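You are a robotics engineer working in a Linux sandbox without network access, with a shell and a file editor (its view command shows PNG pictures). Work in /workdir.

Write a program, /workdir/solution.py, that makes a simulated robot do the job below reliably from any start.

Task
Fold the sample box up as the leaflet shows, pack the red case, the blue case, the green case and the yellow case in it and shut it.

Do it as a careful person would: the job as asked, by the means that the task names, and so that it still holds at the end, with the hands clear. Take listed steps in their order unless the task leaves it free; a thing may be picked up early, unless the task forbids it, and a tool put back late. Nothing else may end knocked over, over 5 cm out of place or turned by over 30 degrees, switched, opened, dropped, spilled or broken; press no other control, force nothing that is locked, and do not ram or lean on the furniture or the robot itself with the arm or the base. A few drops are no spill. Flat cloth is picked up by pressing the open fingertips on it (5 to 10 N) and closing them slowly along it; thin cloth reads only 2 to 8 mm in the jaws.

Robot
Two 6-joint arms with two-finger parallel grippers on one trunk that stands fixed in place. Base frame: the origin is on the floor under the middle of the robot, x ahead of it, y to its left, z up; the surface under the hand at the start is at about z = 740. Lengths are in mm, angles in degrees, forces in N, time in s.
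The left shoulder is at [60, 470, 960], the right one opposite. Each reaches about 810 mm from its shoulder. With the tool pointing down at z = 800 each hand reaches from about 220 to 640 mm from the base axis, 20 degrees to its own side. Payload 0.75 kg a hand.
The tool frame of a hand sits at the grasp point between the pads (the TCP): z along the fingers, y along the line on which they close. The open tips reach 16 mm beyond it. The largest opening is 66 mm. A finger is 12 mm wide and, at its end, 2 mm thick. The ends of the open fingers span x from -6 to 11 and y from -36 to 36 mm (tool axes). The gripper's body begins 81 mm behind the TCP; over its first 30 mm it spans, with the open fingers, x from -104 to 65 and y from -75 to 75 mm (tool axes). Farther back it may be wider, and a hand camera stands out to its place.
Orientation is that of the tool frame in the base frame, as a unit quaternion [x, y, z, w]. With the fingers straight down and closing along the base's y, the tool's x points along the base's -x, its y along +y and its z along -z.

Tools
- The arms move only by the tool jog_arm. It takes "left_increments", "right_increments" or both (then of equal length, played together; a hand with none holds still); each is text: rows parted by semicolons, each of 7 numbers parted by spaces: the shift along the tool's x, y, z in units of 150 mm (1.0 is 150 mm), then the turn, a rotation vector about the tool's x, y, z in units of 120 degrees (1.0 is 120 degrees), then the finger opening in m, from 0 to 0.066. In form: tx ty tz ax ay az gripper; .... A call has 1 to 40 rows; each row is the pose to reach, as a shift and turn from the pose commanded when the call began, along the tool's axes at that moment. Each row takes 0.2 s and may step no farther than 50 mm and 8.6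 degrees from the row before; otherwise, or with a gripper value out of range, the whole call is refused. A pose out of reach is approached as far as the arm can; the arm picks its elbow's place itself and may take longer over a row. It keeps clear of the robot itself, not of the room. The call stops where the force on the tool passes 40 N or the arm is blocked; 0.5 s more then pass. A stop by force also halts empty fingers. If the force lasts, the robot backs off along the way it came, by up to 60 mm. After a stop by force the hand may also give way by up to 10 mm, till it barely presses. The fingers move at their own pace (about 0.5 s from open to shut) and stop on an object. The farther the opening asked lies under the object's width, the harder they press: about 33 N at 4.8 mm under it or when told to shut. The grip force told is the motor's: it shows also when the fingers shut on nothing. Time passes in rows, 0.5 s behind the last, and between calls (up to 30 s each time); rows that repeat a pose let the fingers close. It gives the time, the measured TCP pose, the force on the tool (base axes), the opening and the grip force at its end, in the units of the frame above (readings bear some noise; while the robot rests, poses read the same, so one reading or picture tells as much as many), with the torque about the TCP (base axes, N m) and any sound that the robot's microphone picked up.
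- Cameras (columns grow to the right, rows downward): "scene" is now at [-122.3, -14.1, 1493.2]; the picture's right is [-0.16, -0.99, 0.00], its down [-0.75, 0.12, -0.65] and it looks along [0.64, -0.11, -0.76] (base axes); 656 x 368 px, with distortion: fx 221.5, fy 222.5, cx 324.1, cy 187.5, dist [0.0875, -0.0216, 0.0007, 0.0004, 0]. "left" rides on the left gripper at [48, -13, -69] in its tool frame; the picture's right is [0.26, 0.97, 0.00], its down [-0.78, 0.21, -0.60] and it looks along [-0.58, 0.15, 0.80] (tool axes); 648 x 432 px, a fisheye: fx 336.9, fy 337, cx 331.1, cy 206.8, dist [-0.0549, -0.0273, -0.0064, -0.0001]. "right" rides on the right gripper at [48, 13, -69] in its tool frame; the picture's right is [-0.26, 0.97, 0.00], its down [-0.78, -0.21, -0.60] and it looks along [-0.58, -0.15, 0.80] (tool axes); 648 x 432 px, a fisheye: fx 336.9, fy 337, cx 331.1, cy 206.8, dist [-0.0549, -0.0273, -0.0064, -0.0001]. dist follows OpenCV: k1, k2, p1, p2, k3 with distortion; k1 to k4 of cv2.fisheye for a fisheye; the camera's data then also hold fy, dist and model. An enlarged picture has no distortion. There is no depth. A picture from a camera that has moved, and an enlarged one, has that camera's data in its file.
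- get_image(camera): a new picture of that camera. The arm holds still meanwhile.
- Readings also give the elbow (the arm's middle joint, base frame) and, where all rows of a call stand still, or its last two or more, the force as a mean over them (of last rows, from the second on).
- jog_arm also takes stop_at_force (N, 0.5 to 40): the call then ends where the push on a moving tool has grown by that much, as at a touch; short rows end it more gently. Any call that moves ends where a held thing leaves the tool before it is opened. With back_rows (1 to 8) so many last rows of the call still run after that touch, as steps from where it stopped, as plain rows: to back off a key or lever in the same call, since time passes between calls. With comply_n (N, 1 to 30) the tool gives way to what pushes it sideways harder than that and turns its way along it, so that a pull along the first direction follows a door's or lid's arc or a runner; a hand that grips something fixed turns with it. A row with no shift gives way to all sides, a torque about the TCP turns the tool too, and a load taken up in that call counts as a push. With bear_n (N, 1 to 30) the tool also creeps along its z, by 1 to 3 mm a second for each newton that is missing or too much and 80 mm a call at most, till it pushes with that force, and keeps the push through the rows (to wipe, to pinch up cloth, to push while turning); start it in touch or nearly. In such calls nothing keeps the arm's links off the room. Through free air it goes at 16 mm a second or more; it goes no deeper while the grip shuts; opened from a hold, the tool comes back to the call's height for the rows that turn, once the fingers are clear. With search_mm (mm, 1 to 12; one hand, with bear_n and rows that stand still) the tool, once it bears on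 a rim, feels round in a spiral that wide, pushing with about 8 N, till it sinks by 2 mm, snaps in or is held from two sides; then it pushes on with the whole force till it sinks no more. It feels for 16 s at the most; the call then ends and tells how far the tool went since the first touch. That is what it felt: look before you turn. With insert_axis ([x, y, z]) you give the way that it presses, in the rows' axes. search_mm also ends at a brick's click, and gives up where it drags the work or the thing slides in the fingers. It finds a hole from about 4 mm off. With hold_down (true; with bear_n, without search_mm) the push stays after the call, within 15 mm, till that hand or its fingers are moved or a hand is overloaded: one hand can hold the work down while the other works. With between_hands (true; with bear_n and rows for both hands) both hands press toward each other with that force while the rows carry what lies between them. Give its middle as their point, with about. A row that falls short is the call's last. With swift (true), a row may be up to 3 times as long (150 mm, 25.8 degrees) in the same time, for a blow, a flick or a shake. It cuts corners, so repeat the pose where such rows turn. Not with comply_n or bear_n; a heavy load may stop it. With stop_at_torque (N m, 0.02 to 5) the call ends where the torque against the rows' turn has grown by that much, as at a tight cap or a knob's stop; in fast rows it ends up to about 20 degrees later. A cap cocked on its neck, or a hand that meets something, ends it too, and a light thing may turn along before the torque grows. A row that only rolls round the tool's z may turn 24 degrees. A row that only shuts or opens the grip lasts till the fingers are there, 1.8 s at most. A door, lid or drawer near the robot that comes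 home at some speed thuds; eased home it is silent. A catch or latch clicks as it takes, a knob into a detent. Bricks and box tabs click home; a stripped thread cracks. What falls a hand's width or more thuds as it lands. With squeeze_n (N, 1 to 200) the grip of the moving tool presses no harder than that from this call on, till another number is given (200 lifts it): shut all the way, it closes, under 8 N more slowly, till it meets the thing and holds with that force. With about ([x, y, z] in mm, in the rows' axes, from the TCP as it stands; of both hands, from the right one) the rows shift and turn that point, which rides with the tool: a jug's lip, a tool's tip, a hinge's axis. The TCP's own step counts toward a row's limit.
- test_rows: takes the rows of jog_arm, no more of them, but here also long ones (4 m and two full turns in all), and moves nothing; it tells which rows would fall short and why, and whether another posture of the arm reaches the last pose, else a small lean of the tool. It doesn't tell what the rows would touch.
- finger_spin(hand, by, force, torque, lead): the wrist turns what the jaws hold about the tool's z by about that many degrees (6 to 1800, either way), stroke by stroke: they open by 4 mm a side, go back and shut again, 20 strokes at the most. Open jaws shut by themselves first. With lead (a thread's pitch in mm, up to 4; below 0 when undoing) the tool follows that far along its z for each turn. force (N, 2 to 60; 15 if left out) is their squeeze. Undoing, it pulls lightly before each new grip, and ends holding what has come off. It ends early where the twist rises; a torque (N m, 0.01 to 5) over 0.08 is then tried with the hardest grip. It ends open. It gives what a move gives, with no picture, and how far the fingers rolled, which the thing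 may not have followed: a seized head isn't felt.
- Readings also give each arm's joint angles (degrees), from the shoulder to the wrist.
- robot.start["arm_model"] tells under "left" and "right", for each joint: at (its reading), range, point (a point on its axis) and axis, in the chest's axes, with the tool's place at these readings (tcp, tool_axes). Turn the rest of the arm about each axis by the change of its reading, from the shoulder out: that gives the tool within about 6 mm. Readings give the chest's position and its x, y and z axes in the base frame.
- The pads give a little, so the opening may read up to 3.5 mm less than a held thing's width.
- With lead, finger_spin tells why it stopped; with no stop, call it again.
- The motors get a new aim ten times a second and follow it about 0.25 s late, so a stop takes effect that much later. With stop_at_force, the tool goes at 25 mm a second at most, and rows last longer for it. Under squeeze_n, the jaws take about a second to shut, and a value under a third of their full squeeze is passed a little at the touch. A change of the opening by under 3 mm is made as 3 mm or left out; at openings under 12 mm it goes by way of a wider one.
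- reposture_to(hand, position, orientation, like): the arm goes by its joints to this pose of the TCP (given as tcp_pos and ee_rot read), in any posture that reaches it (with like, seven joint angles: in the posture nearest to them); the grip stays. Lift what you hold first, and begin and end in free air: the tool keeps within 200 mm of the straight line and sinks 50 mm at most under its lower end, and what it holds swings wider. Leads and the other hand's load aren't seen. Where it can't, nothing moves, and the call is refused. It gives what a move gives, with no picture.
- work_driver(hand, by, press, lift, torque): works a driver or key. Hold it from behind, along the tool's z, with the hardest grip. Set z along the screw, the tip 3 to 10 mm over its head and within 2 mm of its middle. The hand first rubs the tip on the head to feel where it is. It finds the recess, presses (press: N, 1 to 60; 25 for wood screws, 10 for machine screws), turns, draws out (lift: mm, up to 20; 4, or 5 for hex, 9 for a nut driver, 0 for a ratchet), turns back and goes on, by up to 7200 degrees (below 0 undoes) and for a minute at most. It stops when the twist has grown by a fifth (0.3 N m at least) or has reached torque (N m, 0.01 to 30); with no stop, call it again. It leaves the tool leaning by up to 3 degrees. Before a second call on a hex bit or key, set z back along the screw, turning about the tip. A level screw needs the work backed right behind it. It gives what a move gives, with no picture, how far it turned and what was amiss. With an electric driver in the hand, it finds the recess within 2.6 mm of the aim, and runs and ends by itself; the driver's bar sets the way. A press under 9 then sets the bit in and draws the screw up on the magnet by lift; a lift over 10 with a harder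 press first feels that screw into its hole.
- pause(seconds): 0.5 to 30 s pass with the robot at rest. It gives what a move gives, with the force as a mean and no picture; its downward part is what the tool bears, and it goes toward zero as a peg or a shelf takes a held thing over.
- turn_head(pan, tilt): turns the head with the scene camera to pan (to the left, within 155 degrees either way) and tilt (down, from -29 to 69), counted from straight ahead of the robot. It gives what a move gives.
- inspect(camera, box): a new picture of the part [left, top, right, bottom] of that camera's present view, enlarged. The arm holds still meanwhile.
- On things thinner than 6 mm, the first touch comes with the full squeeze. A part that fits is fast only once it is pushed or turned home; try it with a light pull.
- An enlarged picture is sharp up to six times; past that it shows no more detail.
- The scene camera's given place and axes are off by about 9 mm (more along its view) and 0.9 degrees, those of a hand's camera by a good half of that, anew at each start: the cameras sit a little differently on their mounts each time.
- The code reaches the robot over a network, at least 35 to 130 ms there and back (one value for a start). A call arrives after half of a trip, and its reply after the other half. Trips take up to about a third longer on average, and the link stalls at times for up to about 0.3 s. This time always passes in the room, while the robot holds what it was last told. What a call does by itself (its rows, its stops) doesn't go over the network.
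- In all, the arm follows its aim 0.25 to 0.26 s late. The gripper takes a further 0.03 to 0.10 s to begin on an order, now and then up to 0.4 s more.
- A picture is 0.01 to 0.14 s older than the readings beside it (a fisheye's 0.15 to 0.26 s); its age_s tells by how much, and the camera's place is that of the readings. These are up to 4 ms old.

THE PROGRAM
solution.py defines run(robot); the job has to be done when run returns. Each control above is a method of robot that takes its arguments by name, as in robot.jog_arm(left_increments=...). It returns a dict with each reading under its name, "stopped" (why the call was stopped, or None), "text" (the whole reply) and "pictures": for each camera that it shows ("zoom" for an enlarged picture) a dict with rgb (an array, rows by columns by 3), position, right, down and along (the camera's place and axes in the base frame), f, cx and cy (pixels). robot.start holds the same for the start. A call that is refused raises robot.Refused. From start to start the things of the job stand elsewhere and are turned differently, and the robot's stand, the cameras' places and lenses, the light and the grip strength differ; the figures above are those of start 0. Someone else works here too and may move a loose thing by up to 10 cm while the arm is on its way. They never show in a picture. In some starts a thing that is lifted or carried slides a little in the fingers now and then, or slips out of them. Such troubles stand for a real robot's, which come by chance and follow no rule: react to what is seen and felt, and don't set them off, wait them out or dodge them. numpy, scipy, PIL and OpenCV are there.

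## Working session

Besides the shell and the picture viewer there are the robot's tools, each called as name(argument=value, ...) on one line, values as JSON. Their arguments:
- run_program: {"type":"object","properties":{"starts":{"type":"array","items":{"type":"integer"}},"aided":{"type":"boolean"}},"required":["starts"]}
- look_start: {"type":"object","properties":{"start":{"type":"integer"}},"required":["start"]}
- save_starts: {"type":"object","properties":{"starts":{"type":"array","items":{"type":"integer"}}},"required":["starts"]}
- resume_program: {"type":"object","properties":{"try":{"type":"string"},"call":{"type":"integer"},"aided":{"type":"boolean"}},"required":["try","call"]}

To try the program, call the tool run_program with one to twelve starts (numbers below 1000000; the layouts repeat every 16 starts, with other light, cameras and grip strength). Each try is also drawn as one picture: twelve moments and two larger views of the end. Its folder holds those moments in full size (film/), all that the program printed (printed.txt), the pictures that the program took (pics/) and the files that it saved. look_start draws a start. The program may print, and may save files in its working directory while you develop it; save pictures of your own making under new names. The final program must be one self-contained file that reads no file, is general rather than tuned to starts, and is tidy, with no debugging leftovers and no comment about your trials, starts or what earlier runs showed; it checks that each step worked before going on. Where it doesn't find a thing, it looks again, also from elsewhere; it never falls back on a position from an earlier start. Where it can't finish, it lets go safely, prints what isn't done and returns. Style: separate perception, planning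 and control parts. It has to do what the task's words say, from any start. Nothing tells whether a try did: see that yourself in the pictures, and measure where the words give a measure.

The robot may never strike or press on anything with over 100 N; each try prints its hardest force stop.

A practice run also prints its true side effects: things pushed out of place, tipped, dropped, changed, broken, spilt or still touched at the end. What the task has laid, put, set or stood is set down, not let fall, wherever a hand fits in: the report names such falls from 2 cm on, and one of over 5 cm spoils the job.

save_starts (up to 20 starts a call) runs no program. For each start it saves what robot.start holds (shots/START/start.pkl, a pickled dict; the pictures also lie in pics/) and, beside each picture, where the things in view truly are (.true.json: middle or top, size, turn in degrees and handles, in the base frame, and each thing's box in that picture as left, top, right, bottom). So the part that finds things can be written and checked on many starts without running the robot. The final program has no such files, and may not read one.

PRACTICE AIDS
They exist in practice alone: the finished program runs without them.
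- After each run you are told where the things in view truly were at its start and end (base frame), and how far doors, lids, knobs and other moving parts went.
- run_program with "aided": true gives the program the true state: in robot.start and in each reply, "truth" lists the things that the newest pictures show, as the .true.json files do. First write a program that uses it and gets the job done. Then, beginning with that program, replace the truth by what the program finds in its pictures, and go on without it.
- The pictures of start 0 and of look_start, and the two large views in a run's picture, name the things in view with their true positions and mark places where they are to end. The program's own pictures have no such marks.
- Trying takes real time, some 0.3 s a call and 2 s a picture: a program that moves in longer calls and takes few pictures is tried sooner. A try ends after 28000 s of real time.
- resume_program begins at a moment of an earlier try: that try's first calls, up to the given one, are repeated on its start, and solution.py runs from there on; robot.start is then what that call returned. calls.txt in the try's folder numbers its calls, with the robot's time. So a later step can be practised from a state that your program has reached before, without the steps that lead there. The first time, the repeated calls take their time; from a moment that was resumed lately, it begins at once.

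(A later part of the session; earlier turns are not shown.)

```bash
cd /workdir; sed -n 360,700p src/skills.py
```

```text
            short = {name: (apply(target, held[name]) - self.hands[name].tip) * (1, 1, 0) for name in presses}
            if max(np.linalg.norm(v) for v in short.values()) < 3:
                break
            leads = {name: leads[name] + v for name, v in short.items()}
            drag(target)
        tips = [self.hands[name].tip for name in presses]
        marks = list(held.values())
        yaw = heading(tips[1] - tips[0]) - heading(marks[1] - marks[0]) if len(tips) > 1 else heading(start[:, 0])
        est.x[est.BOX] = (*(tips[0] - rz(yaw) @ marks[0])[:2], wrap(yaw))
        print("   slid to", est.x[est.BOX], "for", target[:2, 3], heading(target[:, 0]), len(tips), "hands")  # dev
        self.motion.run({name: [Way(est.box @ way.tool, force=(0, 0, -4)), Way(raised(est.box @ way.tool, 15), pace=5)]
                         for name, way in presses.items()})
        self.park()
        self.observe()

    def arrange(self, task, *later):
        """The worker and the holder for a task. If need be, cases are put out of the way, and the box is
        moved to where the hands reach it, for the later tasks too."""
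        for _ in range(20):
            box, angles, room = self.estimate.box, self.estimate.angles, self.room.without(self.packed())
            chosen = task.choice(box[None], room, 4)
            if chosen:
                taken = room.placed(box[None], chosen[0].shadow.low)[0]
                blockers = room.near(taken, 12)
            else:
                target = find_place(task, later, box, angles, room, self.first_yaw)
                way = np.vstack([slide_between(box, [target], f) for f in np.linspace(0.2, 1, 9)])
                rims = room.placed(way, blank_shadow(angles).low)
                taken = np.vstack(rims)
                blockers = room.near(taken, 8) + room.near(rims[-1], 20)
            if self.astray:
                self.search_case(next(iter(self.astray)))
            elif blockers:
                if not self.set_aside(blockers[0], taken):
                    raise Failed(f"no hand can take the {blockers[0]} case out of the way")
            elif chosen:
                return chosen
            else:
                self.slide_box(target)
        raise Failed("the box would not go to where the hands reach it")


class Job(Handling):
    """The steps of the leaflet. Each is tried until the pictures show it done."""

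    def until(self, what, done, step, tries, hinges=()):
        self.made = collections.Counter()       # the strokes of each kind that this step has taken
        for _ in range(tries):
            if done():
                return
            try:
                step()
                self.park()
            except Stopped as stop:
                print(f"A move was cut short ({stop}).")
                self.retreat()
            self.observe(*hinges)
            if hinges:
                print("Measured:", ", ".join(f"{hinge} {self.angle(hinge):.0f}" for hinge in hinges), "degrees.")
        if not done():
            raise Failed(what)

    def angle(self, hinge):
        return self.estimate.angles[hinge]

    def crack(self, hinge, *later):
        """Start a flap that lies flat. The finger has met its edge once it has pushed the box along a little."""
        stroke, _ = self.arrange(crack_task(hinge), *later)
        est, hand = self.estimate, self.hands[stroke.hand]
        outward = (est.box @ stroke.frame)[:3, 0]
        self.approach(stroke)
        self.aim(stroke)
        self.do(stroke, "touch")
        ease = 0.0
        for pull in np.arange(2, 12, 1.5):
            self.do(stroke, "draw", push=ease * UP - pull * outward)
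            short = stroke.miss("draw", inverse(est.box) @ hand.tool)[0]
            if short < 0.5:
                break
            ease = max(ease + 0.7 * (hand.felt[2] - 13), 0)
        est.x[est.BOX] += min(short - 3, 0) * outward
        self.do(stroke, "press")
        hand.feel_table()
        push = np.clip(hand.felt[2] - 28, -9, 4) * UP
        self.do(stroke, "lift", push=push - 5 * outward, squeeze_n=(17, 24)[self.made["crack"] % 2])
        self.made["crack"] += 1
        self.do(stroke, "tilt", push=push, squeeze_n=10)
        self.do(stroke, "leave")

    def hold(self, holder):
        self.approach(holder)
        self.aim(holder)
        if "pinch" in holder.runs:
            self.do(holder, "reach")
            self.do(holder, "pinch", squeeze_n=15)
        self.do(holder, "press")
        if apply(holder.runs["press"][-1].tool, TIP)[2] < 10 and "pinch" not in holder.runs:
            self.hands[holder.hand].feel_table()

    def release(self, worker, holder):
        self.do(worker, "leave")
        self.park(worker.hand)
        self.do(holder, "leave")

    def fold(self, task, *later):
        """Fold a part beyond its place and keep it there a while, so that the crease sets."""
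        worker, holder = self.arrange(task, *later)
        self.hold(holder)
        self.approach(worker)
        self.aim(worker)
        self.do(worker, *(run for run in ("fold", "press") if run in worker.runs))
        self.motion.pause(6)
        self.made["fold"] += 1
        self.release(worker, holder)

    def fold_flap(self, hinge, *later):
        def step():
            if self.angle(hinge) < 11:
                self.crack(hinge, sweep_task(hinge, self.estimate.angles), *later)
            else:
                self.fold(sweep_task(hinge, self.estimate.angles), *later)

        def up():
            return self.angle(hinge) > FLAPS[hinge].enough - np.clip(self.made["fold"] - 2, 0, 5)
        self.until(f"the {hinge} is not up", up, step, 24, [hinge])

    def fold_ear(self, ear, *later):
        self.until(f"the {ear} is not in", lambda: self.angle(ear) > (70 if "front" in ear else 86),
                   lambda: self.fold(ear_task(ear, self.estimate.angles), *later), 4, [ear])

    def stand_front(self):
        sprung = [round(self.angle(hinge)) for hinge in ("front", "top", "inner")]
        worker, holder = self.arrange(roll_task(*sprung) if sprung[0] > 20 else roll_task())
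        self.hold(holder)
        self.approach(worker)
        self.aim(worker)
        self.do(worker, "stand", squeeze_n=200)
        return worker, holder

    def crease_top(self):
        worker, holder = self.stand_front()
        self.made["crease"] += 1
        self.do(worker, "crease")
        self.motion.pause(3)
        self.do(worker, "back")
        self.park(worker.hand)
        self.do(holder, "leave")

    def bend_top(self):
        worker, holder = self.arrange(bend_task(self.angle("front"), self.angle("top")), roll_task())
        self.hold(holder)
        self.approach(worker)
        self.aim(worker)
        self.made["bend"] += 1
        self.do(worker, "stand")
        hand = self.hands[worker.hand]
        for more in range(0, 32, 2):
            self.do(worker, "press", push=-more * UP)
            flat = worker.miss("press", inverse(self.estimate.box) @ hand.tool)[2] < -0.5
            if np.linalg.norm(hand.felt) > (33 if flat else 36):
                break
        self.motion.pause(3)
        self.release(worker, holder)

    def square_side(self, side):
        """A side that leans out lifts its ear into the way of the inner wall."""
        stroke, _ = self.arrange(Task(square_strokes(side)), roll_task())
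        self.approach(stroke)
        self.aim(stroke)
        self.do(stroke, "pinch", "leave", squeeze_n=200)
        self.park()
        self.observe(side)

    def roll_front(self):
        for side in ("side+", "side-"):
            if self.angle(side) < 83:
                self.square_side(side)
        worker, holder = self.stand_front()
        hand = self.hands[worker.hand]
        self.motion.clicks, self.pressed = 0, False
        self.made["roll"] += 1
        self.do(worker, "roll")
        if worker.miss("roll", inverse(self.estimate.box) @ hand.tool)[2] > 12:
            print("   roll stuck")  # dev
            self.do(worker, "back")
            self.park(worker.hand)
            self.do(holder, "leave")
            return
        self.do(worker, "swing")
        self.lock_tabs(worker)
        self.release(worker, holder)

    def lock_tabs(self, stroke):
        self.do(stroke, "pinch", squeeze_n=200)
        for _ in range(2):
            if self.hands[stroke.hand].width > 10.5:
                self.do(stroke, "again")
        self.do(stroke, "drag", squeeze_n=10)
        for _ in range(2):
            if not self.motion.clicks:
                self.do(stroke, "rock", squeeze_n=200)

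    def pinch_front(self):
        stroke, _ = self.arrange(Task(pinch_strokes()))
        self.approach(stroke)
        self.aim(stroke)
        self.do(stroke, "reach")
        self.lock_tabs(stroke)
        self.do(stroke, "leave")
        self.pressed = False

    def press_ridge(self):
        stroke, _ = self.arrange(Task(ridge_strokes()))
        self.approach(stroke)
        self.aim(stroke)
        self.do(stroke, "press", "leave")
        self.seated, self.pressed = self.motion.clicks > 0, True

    def fold_front(self):
        def rolled():
            """The wall stands only while the inner wall holds it: rolled in, or jammed against the floor."""
            jammed = not self.motion.clicks and 135 < self.angle("top") + self.angle("inner") < 165
            return self.angle("front") > 80 and not jammed

        def step():
            front, bent = self.angle("front"), self.angle("top") + self.angle("inner")
            if rolled():
                est.state = with_angles(est.state, ROLLED)
                self.pinch_front() if self.pressed else self.press_ridge()
            elif front + bent < 8:
                self.crack("top", roll_task())
            elif bent < (66 if self.made["crease"] < 2 else 48):
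                self.crease_top()
            elif front < 70 and bent > 85 and self.made["roll"] > self.made["bend"]:
                self.bend_top()
            else:
                self.roll_front()
        est, self.seated, self.pressed = self.estimate, False, False
        self.until("the front wall is not locked", lambda: rolled() and self.seated, step, 20, ["front", "top", "inner"])
        est.state = with_angles(est.state, ROLLED)

    def pack(self, colour, *later):
        def in_place():
            case = self.packed().get(colour)
            return case is not None and colour not in self.astray and (self.made["no grip"] or any(
                np.abs(apply(inverse(packed_pose(spot)) @ case, case_block())[:, :2]).max() < 30 for spot in CASE_SPOTS))

        def step():
            if colour in self.astray:
                self.search_case(colour)
            elif colour not in self.room.cases:
                return self.search_case(colour)
            if lies_flat(self.room.cases[colour]):
                side = "left" if (inverse(self.estimate.box) @ self.room.cases[colour])[1, 3] > 0 else "right"
                self.arrange(Task(put_strokes(colour, side)), *later)
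            if colour in self.room.cases and not (self.carry(colour, lambda: free_spots(colour, self.estimate.box, self.room))
                                                  or self.set_aside(colour)):
                self.made["no grip"] += 1
        self.until(f"the {colour} case is not packed", in_place, step, 10)

    def check_cases(self, *later):
        for colour in CASE_SPOTS:
            self.pack(colour, *later)

    def raise_back(self):
        """Lift the lid by its flap so that a finger gets under it, and stand the back wall up with it."""
        angles = self.estimate.angles
        holders = list(floor_strokes([{**angles, "back": back} for back in (60, 96)], self.packed().values()))
        scoop = Task(back_strokes(max(angles["back"], 4)), holders)
        if angles["back"] < 3.5:
            worker, holder = self.arrange(Task(lift_strokes(angles["flap"], 40), holders), scoop, lid_task())
            self.hold(holder)
            self.approach(worker)
            self.aim(worker)
            self.do(worker, "pinch", "lift", squeeze_n=200)
        else:
            worker, holder = self.arrange(scoop, lid_task())
            self.hold(holder)
            self.approach(worker)
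            self.aim(worker)
            self.do(worker, "fold")
            self.motion.pause(5)
        self.release(worker, holder)

    def lower_lid(self, hand):
        """Bring the lid to where the edge of its flap is just above the front wall: a few mm down at the most."""
        start, lowered = hand.goal, 0.0
        for _ in range(4):
            self.observe("back", "lid")
            short = 71 - (self.angle("back") + self.angle("lid") - 90)
            print("   lid short", short)  # dev
            before, lowered = lowered, np.clip(lowered + 1.3 * short, 0, 9)
            if abs(short) < 1.3 or lowered == before:
                return
            self.motion.move(hand.name, Way(raised(start, -lowered), force=hand.force, pace=2))

    def close_lid(self):
        worker, holder = self.arrange(lid_task())
        lid, pusher = self.hands[worker.hand], self.hands[holder.hand]
        self.hold(holder)
        self.approach(worker)
        self.aim(worker)
        self.do(worker, "fold")
        self.do(holder, "off")
        self.do(worker, "low")
        self.lower_lid(lid)
        self.do(holder, "brace")
        height = lid.tip[2]
        for k in range(8):
            self.motion.move(lid.name, Way(raised(lid.goal, -4), force=(0, 0, -3), pace=2))
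            self.note(worker, "tuck")  # dev
            if height - lid.tip[2] > 12:
                break
            if k >= 3:
                self.motion.move(pusher.name, Way(raised(pusher.goal, 5), force=pusher.force, pace=2))
        self.do(holder, "leave")
        for force in range(3, 16, 2):
            self.do(worker, "press", push=-force * UP)
            if worker.miss("press", inverse(self.estimate.box) @ lid.tool)[2] < 0:
                break
        self.motion.pause(5)
        self.do(worker, "leave")

    def shut_lid(self):
        def shut():
            return self.angle("back") > 82 and self.angle("back") + self.angle("lid") > 176
        self.until("the lid is not shut", shut, lambda: self.raise_back() if self.angle("back") < 25 else self.close_lid(),
                   7, ["back", "lid", "flap"])

    def steps(self):
        sides = [crack_task("side-"), crack_task("side+")]
        front = [crack_task("top"), roll_task()]
        lid = [crack_task("wing-"), crack_task("wing+"), crack_task("flap"), lid_task()]
        return ([("side+", lambda: self.fold_flap("side+", sides[0], *front)),
                 ("side-", lambda: self.fold_flap("side-", *front))]
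                + [(ear, lambda ear=ear: self.fold_ear(ear, *front)) for ear in ("back ear+", "back ear-", "front ear+", "front ear-")]
                + [("front", self.fold_front)]
                + [(colour, lambda colour=colour: self.pack(colour, *lid)) for colour in CASE_SPOTS]
                + [("checking the cases", lambda: self.check_cases(*lid))]
                + [(hinge, lambda k=k, hinge=hinge: self.fold_flap(hinge, *lid[k + 1:])) for k, hinge in enumerate(("wing-", "wing+", "flap"))]
                + [("checking the cases again", lambda: self.check_cases(lid_task())), ("lid", self.shut_lid)])
```

run_program(starts=[1000,2001,3002,4003,5004,6005,7006,8007,9008,10009,11010,12011])

```text
start 1000: the program ran to its end; ended at 1415 s after 723 calls; force stops 0; side effects: none; picture: runs/145_start1000/film.png
truly, at the start (base frame, mm): sample box middle [363.0, -74.0, 741.0], turned -17.0 degrees; red case middle [429.0, -392.0, 749.0], turned -37.0 degrees; sample box inside top [364.0, -72.0, 743.0], turned -17.0 degrees; blue case middle [541.0, -288.0, 749.0], turned -83.0 degrees; green case middle [338.0, 269.0, 749.0], turned 91.0 degrees; yellow case middle [564.0, 254.0, 749.0], turned -135.0 degrees; sample box inner wall middle [321.0, -218.0, 741.0], turned to 0.0 degrees (shut 90.0, open 0.0); sample box wall top middle [328.0, -194.0, 741.0], turned to -0.0 degrees (shut 90.0, open 0.0); sample box front wall middle [335.0, -169.0, 741.0], turned to -0.0 degrees (shut 90.0, open 0.0); sample box right front ear middle [444.0, -204.0, 741.0], turned to -0.0 degrees (shut 90.0, open 0.0); sample box back wall middle [391.0, 21.0, 741.0], turned to -0.0 degrees (shut 90.0, open 0.0); sample box left back ear middle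 [282.0, 53.0, 741.0], turned to 0.0 degrees (shut 90.0, open 0.0); sample box left lid wing middle [319.0, 144.0, 741.0], turned to 0.0 degrees (shut 90.0, open 0.0); sample box lid middle [418.0, 111.0, 741.0], turned to 0.0 degrees (shut 90.0, open 0.0); sample box left front ear middle [225.0, -139.0, 741.0], turned to -0.0 degrees (shut 90.0, open 0.0); sample box right side middle [473.0, -106.0, 741.0], turned to 0.0 degrees (shut 90.0, open 0.0)
truly, at the end (base frame, mm): sample box middle [359.0, -22.0, 741.0], turned -5.0 degrees; red case middle [392.0, -51.0, 752.0], turned -5.0 degrees; sample box inside top [359.0, -20.0, 743.0], turned -5.0 degrees; blue case middle [317.0, -44.0, 752.0], turned -5.0 degrees; green case middle [398.0, 4.0, 752.0], turned 85.0 degrees; yellow case middle [323.0, 11.0, 752.0], turned 175.0 degrees; sample box wall top middle [352.0, -95.0, 787.0], turned to 89.4 degrees (shut 90.0, open 0.0); sample box front wall middle [352.0, -99.0, 764.0], turned to 89.3 degrees (shut 90.0, open 0.0); sample box inner wall middle [353.0, -91.0, 764.0], turned to 89.7 degrees (shut 90.0, open 0.0); sample box lid flap middle [353.0, -87.0, 762.0], turned to 85.2 degrees (shut 90.0, open 0.0); sample box back wall middle [366.0, 55.0, 764.0], turned to 88.1 degrees (shut 90.0, open 0.0)
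truly, parts that move: sample box inner wall turns from 90 (shut) to 0 (open) degrees: 0 at the start, 0 to 112.2 on the way, 89.7 at the end; sample box wall top turns from 90 (shut) to 0 (open) degrees: -0 at the start, -0 to 97.7 on the way, 89.4 at the end; sample box front wall turns from 90 (shut) to 0 (open) degrees: -0 at the start, -0.2 to 90.5 on the way, 89.3 at the end; sample box right front ear turns from 90 (shut) to 0 (open) degrees: -0 at the start, -22.1 to 138.2 on the way, 89.6 at the end; sample box back wall turns from 90 (shut) to 0 (open) degrees: -0 at the start, -0.7 to 90.6 on the way, 88.1 at the end; sample box left back ear turns from 90 (shut) to 0 (open) degrees: 0 at the start, -29.5 to 157.3 on the way, 90.3 at the end; sample box left lid wing turns from 90 (shut) to 0 (open) degrees: 0 at the start, 0 to 157.7 on the way, 93 at the end; sample box lid turns from 90 (shut) to 0 (open) degrees: 0 at the start, -0.9 to 94.6 on the way, 94.6 at the end
Done: looking round.
Measured: side+ 20 degrees.
Measured: side+ 84 degrees.
Done: side+.
Measured: side- 20 degrees.
Measured: side- 85 degrees.
Done: side-.
Measured: back ear+ 92 degrees.
Done: back ear+.
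Measured: back ear- 93 degrees.
Done: back ear-.
Measured: front ear+ 82 degrees.
Done: front ear+.
Measured: front ear- 80 degrees.
Done: front ear-.
Measured: front -1, top 11, inner 2 degrees.
Measured: front 51, top 64, inner 16 degrees.
Measured: front 88, top 82, inner 97 degrees.
Measured: front 90, top 96, inner 81 degrees.
Done: front.
Done: red.
Done: blue.
Done: green.
Done: yellow.
Done: checking the cases.
Measured: wing- 21 degrees.
Measured: wing- 92 degrees.
Done: wing-.
Measured: wing+ 27 degrees.
Measured: wing+ 101 degrees.
Done: wing+.
Measured: flap 22 degrees.
Measured: flap 69 degrees.
Done: flap.
Done: checking the cases again.
Measured: back 5, lid -1, flap 69 degrees.
Measured: back 41, lid -0, flap 66 degrees.
Measured: back 90, lid 94, flap 63 degrees.
Done: lid.

start 2001: the program ran to its end; ended at 1454 s after 776 calls; force stops 0; side effects: none; picture: runs/145_start2001/film.png
truly, at the start (base frame, mm): sample box middle [341.0, -53.0, 741.0], turned -37.0 degrees; red case middle [380.0, -303.0, 749.0], turned -148.0 degrees; sample box inside top [342.0, -51.0, 743.0], turned -37.0 degrees; blue case middle [480.0, -311.0, 749.0], turned 79.0 degrees; green case middle [368.0, 307.0, 749.0], turned 86.0 degrees; yellow case middle [473.0, 311.0, 749.0], turned 93.0 degrees; sample box right front ear middle [371.0, -202.0, 741.0], turned to -0.0 degrees (shut 90.0, open 0.0); sample box right side middle [432.0, -121.0, 741.0], turned to 0.0 degrees (shut 90.0, open 0.0); sample box front wall middle [281.0, -132.0, 741.0], turned to -0.0 degrees (shut 90.0, open 0.0); sample box wall top middle [266.0, -153.0, 741.0], turned to -0.0 degrees (shut 90.0, open 0.0); sample box inner wall middle [251.0,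 -173.0, 741.0], turned to 0.0 degrees (shut 90.0, open 0.0); sample box left back ear middle [309.0, 95.0, 741.0], turned to 0.0 degrees (shut 90.0, open 0.0); sample box left lid wing middle [375.0, 167.0, 741.0], turned to 0.0 degrees (shut 90.0, open 0.0); sample box right back ear middle [491.0, -42.0, 741.0], turned to 0.0 degrees (shut 90.0, open 0.0); sample box lid middle [457.0, 102.0, 741.0], turned to 0.0 degrees (shut 90.0, open 0.0); sample box back wall middle [400.0, 27.0, 741.0], turned to -0.0 degrees (shut 90.0, open 0.0)
truly, at the end (base frame, mm): yellow case middle [344.0, 11.0, 752.0], turned 77.0 degrees; sample box wall top middle [356.0, -102.0, 787.0], turned to 86.1 degrees (shut 90.0, open 0.0); sample box front wall middle [356.0, -105.0, 764.0], turned to 89.4 degrees (shut 90.0, open 0.0); sample box inner wall middle [357.0, -98.0, 765.0], turned to 93.0 degrees (shut 90.0, open 0.0); sample box lid flap middle [358.0, -94.0, 765.0], turned to 85.7 degrees (shut 90.0, open 0.0); notebook middle [666.0, 540.0, 774.0], turned -95.0 degrees; stack of paper middle [671.0, 550.0, 756.0], turned -88.0 degrees
truly, parts that move: sample box right front ear turns from 90 (shut) to 0 (open) degrees: -0 at the start, -21.1 to 137.9 on the way, 89.6 at the end; sample box right side turns from 90 (shut) to 0 (open) degrees: 0 at the start, 0 to 145.6 on the way, 89.4 at the end; sample box front wall turns from 90 (shut) to 0 (open) degrees: -0 at the start, -0.2 to 90.6 on the way, 89.4 at the end; sample box wall top turns from 90 (shut) to 0 (open) degrees: -0 at the start, -0 to 98 on the way, 86.1 at the end; sample box inner wall turns from 90 (shut) to 0 (open) degrees: 0 at the start, 0 to 110.1 on the way, 93 at the end; sample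 box left back ear turns from 90 (shut) to 0 (open) degrees: 0 at the start, -33.3 to 153.4 on the way, 89.5 at the end; sample box left lid wing turns from 90 (shut) to 0 (open) degrees: 0 at the start, 0 to 163.8 on the way, 96.9 at the end; sample box right back ear turns from 90 (shut) to 0 (open) degrees: 0 at the start, -21.5 to 155 on the way, 89.5 at the end
Done: looking round.
Measured: side+ 19 degrees.
Measured: side+ 84 degrees.
Done: side+.
Measured: side- 20 degrees.
Measured: side- 85 degrees.
Done: side-.
Measured: back ear+ 92 degrees.
Done: back ear+.
Measured: back ear- 92 degrees.
Done: back ear-.
Measured: front ear+ 81 degrees.
Done: front ear+.
Measured: front ear- 81 degrees.
Done: front ear-.
Measured: front 2, top 4, inner 7 degrees.
Measured: front 55, top 15, inner 68 degrees.
Measured: front 89, top 84, inner 91 degrees.
Measured: front 89, top 84, inner 94 degrees.
Done: front.
Done: red.
Done: blue.
Done: green.
Done: yellow.
Done: checking the cases.
Measured: wing- 20 degrees.
Measured: wing- 97 degrees.
Done: wing-.
Measured: wing+ 26 degrees.
Measured: wing+ 102 degrees.
Done: wing+.
Measured: flap 29 degrees.
Measured: flap 65 degrees.
Done: flap.
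Done: checking the cases again.
Measured: back 6, lid -1, flap 65 degrees.
Measured: back 38, lid 3, flap 63 degrees.
Measured: back 88, lid 94, flap 74 degrees.
Done: lid.

start 3002: the program ran to its end; ended at 1667 s after 895 calls; force stops 0; side effects: none; picture: runs/145_start3002/film.png
truly, at the start (base frame, mm): sample box middle [357.0, -25.0, 741.0], turned -8.0 degrees; red case middle [339.0, -344.0, 749.0], turned -161.0 degrees; sample box inside top [357.0, -24.0, 743.0], turned -8.0 degrees; blue case middle [376.0, -268.0, 749.0], turned 156.0 degrees; green case middle [276.0, 315.0, 749.0], turned 180.0 degrees; yellow case middle [474.0, 343.0, 749.0], turned -114.0 degrees; sample box lid middle [383.0, 166.0, 741.0], turned to 0.0 degrees (shut 90.0, open 0.0); sample box right front ear middle [456.0, -142.0, 741.0], turned to -0.0 degrees (shut 90.0, open 0.0); sample box lid flap middle [395.0, 255.0, 741.0], turned to 0.0 degrees (shut 90.0, open 0.0); sample box left lid wing middle [280.0, 183.0, 741.0], turned to 0.0 degrees (shut 90.0, open 0.0); sample box inner wall middle [336.0, -175.0, 741.0], turned to 0.0 degrees (shut 90.0, open 0.0); sample box back wall middle [370.0, 73.0, 741.0], turned to -0.0 degrees (shut 90.0, open 0.0); sample box wall top middle [340.0, -149.0, 741.0], turned to -0.0 degrees (shut 90.0, open 0.0); sample box right lid wing middle [487.0, 155.0, 741.0], turned to 0.0 degrees (shut 90.0, open 0.0); sample box front wall middle [343.0, -124.0, 741.0], turned to -0.0 degrees (shut 90.0, open 0.0); sample box left back ear middle [257.0, 88.0, 741.0], turned to 0.0 degrees (shut 90.0, open 0.0)
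truly, at the end (base frame, mm): sample box middle [378.0, -61.0, 741.0], turned -3.0 degrees; yellow case middle [338.0, -28.0, 752.0], turned 178.0 degrees; sample box wall top middle [375.0, -135.0, 787.0], turned to 89.7 degrees (shut 90.0, open 0.0); sample box front wall middle [375.0, -138.0, 764.0], turned to 89.3 degrees (shut 90.0, open 0.0); sample box inner wall middle [375.0, -131.0, 764.0], turned to 89.4 degrees (shut 90.0, open 0.0); sample box lid flap middle [375.0, -126.0, 766.0], turned to 85.8 degrees (shut 90.0, open 0.0); notebook middle [666.0, 540.0, 774.0], turned -95.0 degrees; sample box lid middle [378.0, -54.0, 785.0], turned to 93.8 degrees (shut 90.0, open 0.0); sample box left side middle [286.0, -57.0, 764.0], turned to 89.3 degrees (shut 90.0, open 0.0); sample box left lid wing middle [293.0, -53.0, 768.0], turned to 94.3 degrees (shut 90.0, open 0.0)
truly, parts that move: sample box lid turns from 90 (shut) to 0 (open) degrees: 0 at the start, -1 to 93.8 on the way, 93.8 at the end; sample box right front ear turns from 90 (shut) to 0 (open) degrees: -0 at the start, -8.3 to 136.3 on the way, 89.6 at the end; sample box lid flap turns from 90 (shut) to 0 (open) degrees: 0 at the start, -0.3 to 111.4 on the way, 85.8 at the end; sample box left lid wing turns from 90 (shut) to 0 (open) degrees: 0 at the start, -0.4 to 160.2 on the way, 94.3 at the end; sample box inner wall turns from 90 (shut) to 0 (open) degrees: 0 at the start, 0 to 111.5 on the way, 89.4 at the end; sample box back wall turns from 90 (shut) to 0 (open) degrees: -0 at the start, -0.6 to 90.6 on the way, 87.3 at the end; sample box wall top turns from 90 (shut) to 0 (open) degrees: -0 at the start, -0 to 99 on the way, 89.7 at the end; sample box right lid wing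 turns from 90 (shut) to 0 (open) degrees: 0 at the start, 0 to 172 on the way, 101.2 at the end
Done: looking round.
Measured: side+ 19 degrees.
Measured: side+ 82 degrees.
Done: side+.
Measured: side- 20 degrees.
Measured: side- 84 degrees.
Done: side-.
Measured: back ear+ 91 degrees.
Done: back ear+.
Measured: back ear- 91 degrees.
Done: back ear-.
Measured: front ear+ 79 degrees.
Done: front ear+.
Measured: front ear- 84 degrees.
Done: front ear-.
Measured: front -1, top -1, inner 16 degrees.
Measured: front 53, top 60, inner 5 degrees.
Measured: front 53, top 57, inner 24 degrees.
Measured: front 90, top 86, inner 93 degrees.
Measured: front 90, top 98, inner 81 degrees.
Done: front.
Done: red.
Done: blue.
Done: green.
Done: yellow.
Done: checking the cases.
Measured: wing- 5 degrees.
Measured: wing- 23 degrees.
Measured: wing- 94 degrees.
Done: wing-.
Measured: wing+ 28 degrees.
Measured: wing+ 102 degrees.
Done: wing+.
Measured: flap 27 degrees.
Measured: flap 64 degrees.
Done: flap.
Done: checking the cases again.
Measured: back 5, lid -0, flap 61 degrees.
Measured: back 38, lid 2, flap 63 degrees.
Measured: back 88, lid 94, flap 90 degrees.
Done: lid.

start 4003: the program ran to its end; ended at 1939 s after 937 calls; force stops 0; side effects: flat box roll is still touched; flat box left side is still touched; picture: runs/145_start4003/film.png
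truly, at the start (base frame, mm): sample box middle [318.0, -70.0, 741.0], turned 12.0 degrees; red case middle [396.0, -299.0, 749.0], turned 48.0 degrees; sample box inside top [317.0, -68.0, 743.0], turned 12.0 degrees; blue case middle [315.0, -323.0, 749.0], turned -133.0 degrees; green case middle [308.0, 295.0, 749.0], turned 113.0 degrees; yellow case middle [446.0, 325.0, 749.0], turned 104.0 degrees; sample box right lid wing middle [377.0, 144.0, 741.0], turned to 0.0 degrees (shut 90.0, open 0.0); sample box right back ear middle [408.0, 51.0, 741.0], turned to 0.0 degrees (shut 90.0, open 0.0); sample box lid middle [276.0, 119.0, 741.0], turned to 0.0 degrees (shut 90.0, open 0.0); sample box lid flap middle [257.0, 207.0, 741.0], turned to 0.0 degrees (shut 90.0, open 0.0); sample box back wall middle [296.0, 27.0, 741.0], turned to -0.0 degrees (shut 90.0, open 0.0); sample box front wall middle [339.0, -167.0, 741.0], turned to -0.0 degrees (shut 90.0, open 0.0); sample box wall top middle [345.0, -192.0, 741.0], turned to -0.0 degrees (shut 90.0, open 0.0); sample box leaflet middle [648.0, 114.0, 873.0], turned -78.0 degrees; sample box inner wall middle [350.0, -217.0, 741.0], turned to 0.0 degrees (shut 90.0, open 0.0); sample box left front ear middle [228.0, -194.0, 741.0], turned to -0.0 degrees (shut 90.0, open 0.0)
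truly, at the end (base frame, mm): sample box middle [375.0, -38.0, 741.0], turned 7.0 degrees; red case middle [371.0, -507.0, 749.0], turned 1.0 degrees; sample box inside top [375.0, -37.0, 743.0], turned 7.0 degrees; blue case middle [271.0, -484.0, 749.0], turned 180.0 degrees; green case middle [308.0, 295.0, 749.0], turned 113.0 degrees; yellow case middle [446.0, 325.0, 749.0], turned 104.0 degrees; sample box wall top middle [384.0, -113.0, 787.0], turned to 80.4 degrees (shut 90.0, open 0.0); sample box left back ear middle [301.0, 25.0, 763.0], turned to 92.5 degrees (shut 90.0, open 0.0); sample box inner wall middle [381.0, -94.0, 773.0], turned to 54.0 degrees (shut 90.0, open 0.0); sample box front wall middle [384.0, -116.0, 764.0], turned to 86.9 degrees (shut 90.0, open 0.0); sample box left side middle [285.0, -49.0, 764.0], turned to 91.8 degrees (shut 90.0, open 0.0); sample box left front ear middle [322.0, -119.0, 763.0], turned to 89.5 degrees (shut 90.0, open 0.0); sample box right front ear middle [447.0, -104.0, 765.0], turned to 89.3 degrees (shut 90.0, open 0.0); sample box back wall middle [363.0, 60.0, 741.0], turned to 0.1 degrees (shut 90.0, open 0.0); sample box right side middle [466.0, -28.0, 764.0], turned to 88.0 degrees (shut 90.0, open 0.0); sample box left lid wing middle [249.0, 144.0, 742.0], turned to 0.2 degrees (shut 90.0, open 0.0)
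truly, parts that move: sample box right lid wing turns from 90 (shut) to 0 (open) degrees: 0 at the start, 0 to 0.6 on the way, 0.5 at the end; sample box right back ear turns from 90 (shut) to 0 (open) degrees: 0 at the start, -20.9 to 155.9 on the way, 84.8 at the end; sample box lid turns from 90 (shut) to 0 (open) degrees: 0 at the start, -0.1 to 0.3 on the way, -0 at the end; sample box lid flap turns from 90 (shut) to 0 (open) degrees: 0 at the start, 0 to 0.5 on the way, 0.2 at the end; sample box back wall turns from 90 (shut) to 0 (open) degrees: -0 at the start, -0.6 to 0.3 on the way, 0.1 at the end; sample box front wall turns from 90 (shut) to 0 (open) degrees: -0 at the start, -0.2 to 90.7 on the way, 86.9 at the end; sample box wall top turns from 90 (shut) to 0 (open) degrees: -0 at the start, -0 to 97 on the way, 80.4 at the end; sample box inner wall turns from 90 (shut) to 0 (open) degrees: 0 at the start, 0 to 113.1 on the way, 54 at the end
Done: looking round.
Measured: side+ 20 degrees.
Measured: side+ 83 degrees.
Done: side+.
Measured: side- 20 degrees.
Measured: side- 84 degrees.
Done: side-.
Measured: back ear+ 91 degrees.
Done: back ear+.
Measured: back ear- 95 degrees.
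Done: back ear-.
Measured: front ear+ 81 degrees.
Done: front ear+.
Measured: front ear- 83 degrees.
Done: front ear-.
Measured: front 1, top 2, inner 10 degrees.
Measured: front 50, top 59, inner 20 degrees.
Measured: front 53, top 57, inner 60 degrees.
Measured: front 52, top 53, inner 56 degrees.
Measured: front 52, top 57, inner 61 degrees.
Measured: front 51, top 60, inner 51 degrees.
Measured: front 51, top 60, inner 59 degrees.
Measured: front 51, top 57, inner 54 degrees.
Measured: front 52, top 56, inner 63 degrees.
Measured: front 51, top 59, inner 53 degrees.
Measured: front 51, top 63, inner 55 degrees.
Measured: front 51, top 56, inner 55 degrees.
Measured: front 52, top 60, inner 58 degrees.
Measured: front 52, top 59, inner 52 degrees.
Measured: front 51, top 60, inner 59 degrees.
Measured: front 55, top 51, inner 60 degrees.
Measured: front 52, top 49, inner 69 degrees.
A move was cut short (a pose was out of reach).
Stopped: it found no way there; nothing moved. Not done: front, red, blue, green, yellow, checking the cases, wing-, wing+, flap, checking the cases again, lid.
The hands could not be taken clear.

start 5004: the program ran to its end; ended at 1666 s after 841 calls; force stops 0; side effects: none; picture: runs/145_start5004/film.png
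truly, at the start (base frame, mm): sample box middle [480.0, -7.0, 741.0], turned -5.0 degrees; red case middle [469.0, -319.0, 749.0], turned -1.0 degrees; sample box inside top [480.0, -5.0, 743.0], turned -5.0 degrees; blue case middle [646.0, -294.0, 749.0], turned 93.0 degrees; green case middle [312.0, 267.0, 749.0], turned 81.0 degrees; yellow case middle [314.0, 410.0, 749.0], turned -173.0 degrees; sample box left lid wing middle [394.0, 198.0, 741.0], turned to 0.0 degrees (shut 90.0, open 0.0); sample box left back ear middle [375.0, 102.0, 741.0], turned to 0.0 degrees (shut 90.0, open 0.0); sample box lid middle [498.0, 185.0, 741.0], turned to 0.0 degrees (shut 90.0, open 0.0); sample box back wall middle [489.0, 92.0, 741.0], turned to -0.0 degrees (shut 90.0, open 0.0); sample box left front ear middle [356.0, -98.0, 741.0], turned to -0.0 degrees (shut 90.0, open 0.0); sample box lid flap middle [506.0, 274.0, 741.0], turned to 0.0 degrees (shut 90.0, open 0.0); sample box left side middle [366.0, 4.0, 741.0], turned to 0.0 degrees (shut 90.0, open 0.0); sample box wall top middle [468.0, -132.0, 741.0], turned to -0.0 degrees (shut 90.0, open 0.0); sample box front wall middle [470.0, -106.0, 741.0], turned to -0.0 degrees (shut 90.0, open 0.0); sample box inner wall middle [465.0, -157.0, 741.0], turned to 0.0 degrees (shut 90.0, open 0.0)
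truly, at the end (base frame, mm): yellow case middle [351.0, 25.0, 752.0], turned 179.0 degrees; sample box wall top middle [388.0, -80.0, 787.0], turned to 87.9 degrees (shut 90.0, open 0.0); sample box front wall middle [387.0, -83.0, 764.0], turned to 89.3 degrees (shut 90.0, open 0.0); sample box back wall middle [391.0, 71.0, 764.0], turned to 87.3 degrees (shut 90.0, open 0.0); sample box inner wall middle [388.0, -76.0, 765.0], turned to 91.2 degrees (shut 90.0, open 0.0); sample box lid flap middle [388.0, -71.0, 767.0], turned to 86.3 degrees (shut 90.0, open 0.0)
truly, parts that move: sample box left lid wing turns from 90 (shut) to 0 (open) degrees: 0 at the start, 0 to 163.1 on the way, 96 at the end; sample box left back ear turns from 90 (shut) to 0 (open) degrees: 0 at the start, -23.7 to 157.6 on the way, 89.4 at the end; sample box lid turns from 90 (shut) to 0 (open) degrees: 0 at the start, -1 to 93.3 on the way, 93.3 at the end; sample box back wall turns from 90 (shut) to 0 (open) degrees: -0 at the start, -0.6 to 90.6 on the way, 87.3 at the end; sample box left front ear turns from 90 (shut) to 0 (open) degrees: -0 at the start, -23.8 to 141.4 on the way, 89.6 at the end; sample box lid flap turns from 90 (shut) to 0 (open) degrees: 0 at the start, 0 to 116.2 on the way, 86.3 at the end; sample box left side turns from 90 (shut) to 0 (open) degrees: 0 at the start, 0 to 144.6 on the way, 89.1 at the end; sample box wall top turns from 90 (shut) to 0 (open) degrees: -0 at the start, -0 to 96.8 on the way, 87.9 at the end
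Done: looking round.
Measured: side+ 20 degrees.
Measured: side+ 85 degrees.
Done: side+.
Measured: side- 20 degrees.
Measured: side- 84 degrees.
Done: side-.
Measured: back ear+ 89 degrees.
Done: back ear+.
Measured: back ear- 94 degrees.
Done: back ear-.
Measured: front ear+ 83 degrees.
Done: front ear+.
Measured: front ear- 81 degrees.
Done: front ear-.
Measured: front -1, top 11, inner 5 degrees.
Measured: front 50, top 56, inner 27 degrees.
Measured: front 52, top 57, inner 54 degrees.
Measured: front 52, top 61, inner 53 degrees.
Measured: front 91, top 87, inner 90 degrees.
Measured: front 89, top 91, inner 87 degrees.
Done: front.
Done: red.
Done: blue.
Done: green.
Done: yellow.
Done: checking the cases.
Measured: wing- 28 degrees.
Measured: wing- 95 degrees.
Done: wing-.
Measured: wing+ 26 degrees.
Measured: wing+ 102 degrees.
Done: wing+.
Measured: flap 24 degrees.
Measured: flap 66 degrees.
Done: flap.
Done: checking the cases again.
Measured: back 5, lid -0, flap 65 degrees.
Measured: back 37, lid 4, flap 64 degrees.
Measured: back 88, lid 95, flap 61 degrees.
Done: lid.

start 6005: the program ran to its end; ended at 2071 s after 1014 calls; force stops 0; side effects: none; picture: runs/145_start6005/film.png
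truly, at the start (base frame, mm): sample box middle [351.0, -156.0, 741.0], turned 32.0 degrees; red case middle [304.0, -405.0, 749.0], turned 62.0 degrees; sample box inside top [350.0, -155.0, 743.0], turned 32.0 degrees; blue case middle [624.0, -335.0, 749.0], turned 89.0 degrees; green case middle [291.0, 227.0, 749.0], turned -54.0 degrees; yellow case middle [491.0, 348.0, 749.0], turned -16.0 degrees; sample box right lid wing middle [336.0, 65.0, 741.0], turned to 0.0 degrees (shut 90.0, open 0.0); sample box right back ear middle [396.0, -13.0, 741.0], turned to 0.0 degrees (shut 90.0, open 0.0); sample box lid middle [249.0, 8.0, 741.0], turned to -0.0 degrees (shut 90.0, open 0.0); sample box lid flap middle [202.0, 84.0, 741.0], turned to 0.0 degrees (shut 90.0, open 0.0); sample box back wall middle [299.0, -72.0, 741.0], turned to -0.0 degrees (shut 90.0, open 0.0); sample box right side middle [448.0, -96.0, 741.0], turned to 0.0 degrees (shut 90.0, open 0.0); sample box front wall middle [404.0, -241.0, 741.0], turned to -0.0 degrees (shut 90.0, open 0.0); sample box left front ear middle [308.0, -303.0, 741.0], turned to -0.0 degrees (shut 90.0, open 0.0); sample box wall top middle [417.0, -263.0, 741.0], turned to -0.0 degrees (shut 90.0, open 0.0); sample box left side middle [254.0, -217.0, 741.0], turned to 0.0 degrees (shut 90.0, open 0.0)
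truly, at the end (base frame, mm): sample box middle [390.0, -34.0, 741.0], turned 13.0 degrees; red case middle [304.0, -405.0, 749.0], turned 62.0 degrees; sample box inside top [390.0, -33.0, 743.0], turned 13.0 degrees; blue case middle [624.0, -335.0, 749.0], turned 89.0 degrees; green case middle [379.0, 399.0, 749.0], turned 0.0 degrees; yellow case middle [491.0, 348.0, 749.0], turned -16.0 degrees; sample box lid flap middle [325.0, 241.0, 742.0], turned to 0.2 degrees (shut 90.0, open 0.0); sample box lid middle [346.0, 154.0, 742.0], turned to -0.1 degrees (shut 90.0, open 0.0); sample box right lid wing middle [446.0, 181.0, 742.0], turned to 0.4 degrees (shut 90.0, open 0.0); sample box wall top middle [415.0, -137.0, 779.0], turned to 57.2 degrees (shut 90.0, open 0.0); sample box left front ear middle [345.0, -123.0, 766.0], turned to 84.1 degrees (shut 90.0, open 0.0); sample box left lid wing middle [244.0, 132.0, 742.0], turned to 0.2 degrees (shut 90.0, open 0.0); sample box inner wall middle [410.0, -116.0, 789.0], turned to 53.9 degrees (shut 90.0, open 0.0); sample box front wall middle [412.0, -123.0, 758.0], turned to 48.5 degrees (shut 90.0, open 0.0); sample box left side middle [300.0, -56.0, 764.0], turned to 86.6 degrees (shut 90.0, open 0.0); sample box right front ear middle [472.0, -94.0, 767.0], turned to 82.4 degrees (shut 90.0, open 0.0)
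truly, parts that move: sample box right lid wing turns from 90 (shut) to 0 (open) degrees: 0 at the start, 0 to 0.7 on the way, 0.4 at the end; sample box right back ear turns from 90 (shut) to 0 (open) degrees: 0 at the start, -16.8 to 153.5 on the way, 82.7 at the end; sample box lid turns from 90 (shut) to 0 (open) degrees: -0 at the start, -0.5 to 0.3 on the way, -0.1 at the end; sample box lid flap turns from 90 (shut) to 0 (open) degrees: 0 at the start, 0 to 0.6 on the way, 0.2 at the end; sample box back wall turns from 90 (shut) to 0 (open) degrees: -0 at the start, -0.5 to 0.5 on the way, 0.1 at the end; sample box right side turns from 90 (shut) to 0 (open) degrees: 0 at the start, 0 to 143.8 on the way, 84.7 at the end; sample box front wall turns from 90 (shut) to 0 (open) degrees: -0 at the start, -0.2 to 91.1 on the way, 48.5 at the end; sample box left front ear turns from 90 (shut) to 0 (open) degrees: -0 at the start, -26.5 to 137.2 on the way, 84.1 at the end
Done: looking round.
Measured: side+ 7 degrees.
Measured: side+ 16 degrees.
Measured: side+ 83 degrees.
Done: side+.
Measured: side- 18 degrees.
Measured: side- 85 degrees.
Done: side-.
Measured: back ear+ 91 degrees.
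Done: back ear+.
Measured: back ear- 93 degrees.
Done: back ear-.
Measured: front ear+ 82 degrees.
Done: front ear+.
Measured: front ear- 81 degrees.
Done: front ear-.
Measured: front -0, top 5, inner 8 degrees.
Measured: front 48, top 55, inner 22 degrees.
Measured: front 50, top 60, inner 59 degrees.
Measured: front 44, top 53, inner 57 degrees.
Measured: front 50, top 60, inner 60 degrees.
Measured: front 50, top 63, inner 50 degrees.
Measured: front 50, top 59, inner 60 degrees.
Measured: front 42, top 59, inner 56 degrees.
Measured: front 51, top 54, inner 64 degrees.
Measured: front 52, top 53, inner 58 degrees.
Measured: front 51, top 62, inner 58 degrees.
Measured: front 49, top 61, inner 52 degrees.
Measured: front 50, top 62, inner 58 degrees.
Measured: front 51, top 61, inner 51 degrees.
Measured: front 52, top 60, inner 58 degrees.
Measured: front 44, top 50, inner 67 degrees.
Measured: front 52, top 59, inner 60 degrees.
Measured: front 44, top 56, inner 59 degrees.
Measured: front 52, top 59, inner 60 degrees.
Measured: front 48, top 52, inner 60 degrees.
Stopped: the front wall is not locked. Not done: front, red, blue, green, yellow, checking the cases, wing-, wing+, flap, checking the cases again, lid.

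start 7006: the program ran to its end; ended at 1354 s after 706 calls; force stops 1, the hardest at 43 N; side effects: none; picture: runs/145_start7006/film.png
truly, at the start (base frame, mm): sample box middle [399.0, 67.0, 741.0], turned 13.0 degrees; red case middle [485.0, -226.0, 749.0], turned -149.0 degrees; sample box inside top [399.0, 68.0, 743.0], turned 13.0 degrees; blue case middle [599.0, -217.0, 749.0], turned 70.0 degrees; green case middle [741.0, 383.0, 749.0], turned 92.0 degrees; yellow case middle [542.0, 337.0, 749.0], turned 125.0 degrees; sample box left front ear middle [310.0, -57.0, 741.0], turned to -0.0 degrees (shut 90.0, open 0.0); sample box wall top middle [426.0, -55.0, 741.0], turned to -0.0 degrees (shut 90.0, open 0.0); sample box front wall middle [421.0, -30.0, 741.0], turned to -0.0 degrees (shut 90.0, open 0.0); sample box inner wall middle [432.0, -80.0, 741.0], turned to 0.0 degrees (shut 90.0, open 0.0); sample box left side middle [288.0, 42.0, 741.0], turned to 0.0 degrees (shut 90.0, open 0.0); sample box back wall middle [377.0, 164.0, 741.0], turned to -0.0 degrees (shut 90.0, open 0.0); sample box lid middle [357.0, 255.0, 741.0], turned to 0.0 degrees (shut 90.0, open 0.0); sample box left lid wing middle [255.0, 236.0, 741.0], turned to 0.0 degrees (shut 90.0, open 0.0); sample box left back ear middle [266.0, 138.0, 741.0], turned to 0.0 degrees (shut 90.0, open 0.0); sample box right lid wing middle [458.0, 281.0, 741.0], turned to 0.0 degrees (shut 90.0, open 0.0)
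truly, at the end (base frame, mm): sample box middle [381.0, -22.0, 741.0], turned -2.0 degrees; green case middle [418.0, 11.0, 752.0], turned 179.0 degrees; yellow case middle [343.0, 7.0, 752.0], turned 87.0 degrees; sample box wall top middle [378.0, -96.0, 787.0], turned to 88.2 degrees (shut 90.0, open 0.0); sample box front wall middle [378.0, -99.0, 764.0], turned to 89.3 degrees (shut 90.0, open 0.0); sample box inner wall middle [379.0, -92.0, 765.0], turned to 90.9 degrees (shut 90.0, open 0.0); sample box lid flap middle [379.0, -87.0, 767.0], turned to 86.3 degrees (shut 90.0, open 0.0); sample box back wall middle [383.0, 56.0, 764.0], turned to 87.3 degrees (shut 90.0, open 0.0)
truly, parts that move: sample box left front ear turns from 90 (shut) to 0 (open) degrees: -0 at the start, -27.9 to 140.6 on the way, 89.6 at the end; sample box wall top turns from 90 (shut) to 0 (open) degrees: -0 at the start, -0 to 98.1 on the way, 88.2 at the end; sample box front wall turns from 90 (shut) to 0 (open) degrees: -0 at the start, -0.2 to 90.6 on the way, 89.3 at the end; sample box inner wall turns from 90 (shut) to 0 (open) degrees: 0 at the start, -0.1 to 110.7 on the way, 90.9 at the end; sample box left side turns from 90 (shut) to 0 (open) degrees: 0 at the start, 0 to 146.5 on the way, 89.1 at the end; sample box back wall turns from 90 (shut) to 0 (open) degrees: -0 at the start, -0.2 to 90.6 on the way, 87.3 at the end; sample box lid turns from 90 (shut) to 0 (open) degrees: 0 at the start, -0.8 to 93.3 on the way, 93.3 at the end; sample box left lid wing turns from 90 (shut) to 0 (open) degrees: 0 at the start, 0 to 159.3 on the way, 93.7 at the end
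Done: looking round.
Measured: side+ 20 degrees.
Measured: side+ 84 degrees.
Done: side+.
Measured: side- 17 degrees.
Measured: side- 85 degrees.
Done: side-.
Measured: back ear+ 91 degrees.
Done: back ear+.
Measured: back ear- 92 degrees.
Done: back ear-.
Measured: front ear+ 81 degrees.
Done: front ear+.
Measured: front ear- 79 degrees.
Done: front ear-.
Measured: front 1, top 2, inner 9 degrees.
Measured: front 50, top 72, inner 6 degrees.
Measured: front 90, top 87, inner 90 degrees.
Measured: front 89, top 93, inner 84 degrees.
Done: front.
Done: red.
Done: blue.
Done: green.
Done: yellow.
Done: checking the cases.
Measured: wing- 25 degrees.
Measured: wing- 93 degrees.
Done: wing-.
A move was cut short (stopped in row 6 (left hand): the force on the tool passed its limit at 43 N (the readings are from after the stop); the commanded pose is now the measured one).
Measured: wing+ 25 degrees.
Measured: wing+ 102 degrees.
Done: wing+.
Measured: flap 21 degrees.
Measured: flap 69 degrees.
Done: flap.
Done: checking the cases again.
Measured: back 4, lid 2, flap 68 degrees.
Measured: back 37, lid 4, flap 70 degrees.
Measured: back 88, lid 95, flap 57 degrees.
Done: lid.

start 8007: the program ran to its end; ended at 1564 s after 789 calls; force stops 0; side effects: none; picture: runs/145_start8007/film.png
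truly, at the start (base frame, mm): sample box middle [441.0, -74.0, 741.0], turned 2.0 degrees; red case middle [447.0, -301.0, 749.0], turned 25.0 degrees; sample box inside top [441.0, -72.0, 743.0], turned 2.0 degrees; blue case middle [640.0, -215.0, 749.0], turned 4.0 degrees; green case middle [548.0, 286.0, 749.0], turned 66.0 degrees; yellow case middle [316.0, 267.0, 749.0], turned -51.0 degrees; sample box left front ear middle [330.0, -179.0, 741.0], turned to -0.0 degrees (shut 90.0, open 0.0); sample box left side middle [327.0, -77.0, 741.0], turned to 0.0 degrees (shut 90.0, open 0.0); sample box left lid wing middle [331.0, 119.0, 741.0], turned to 0.0 degrees (shut 90.0, open 0.0); sample box front wall middle [444.0, -173.0, 741.0], turned to -0.0 degrees (shut 90.0, open 0.0); sample box wall top middle [444.0, -199.0, 741.0], turned to -0.0 degrees (shut 90.0, open 0.0); sample box inner wall middle [445.0, -225.0, 741.0], turned to 0.0 degrees (shut 90.0, open 0.0); sample box lid middle [435.0, 119.0, 741.0], turned to 0.0 degrees (shut 90.0, open 0.0); sample box lid flap middle [433.0, 209.0, 741.0], turned to 0.0 degrees (shut 90.0, open 0.0); sample box left back ear middle [324.0, 21.0, 741.0], turned to 0.0 degrees (shut 90.0, open 0.0); sample box back wall middle [438.0, 25.0, 741.0], turned to -0.0 degrees (shut 90.0, open 0.0)
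truly, at the end (base frame, mm): yellow case middle [344.0, -25.0, 752.0], turned -8.0 degrees; sample box wall top middle [372.0, -129.0, 787.0], turned to 89.2 degrees (shut 90.0, open 0.0); sample box front wall middle [372.0, -133.0, 764.0], turned to 89.3 degrees (shut 90.0, open 0.0); sample box inner wall middle [372.0, -126.0, 764.0], turned to 89.9 degrees (shut 90.0, open 0.0); sample box lid flap middle [373.0, -121.0, 767.0], turned to 86.2 degrees (shut 90.0, open 0.0); sample box lid middle [381.0, -49.0, 786.0], turned to 93.4 degrees (shut 90.0, open 0.0); sample box left side middle [289.0, -46.0, 764.0], turned to 89.3 degrees (shut 90.0, open 0.0); sample box left lid wing middle [296.0, -42.0, 769.0], turned to 94.0 degrees (shut 90.0, open 0.0)
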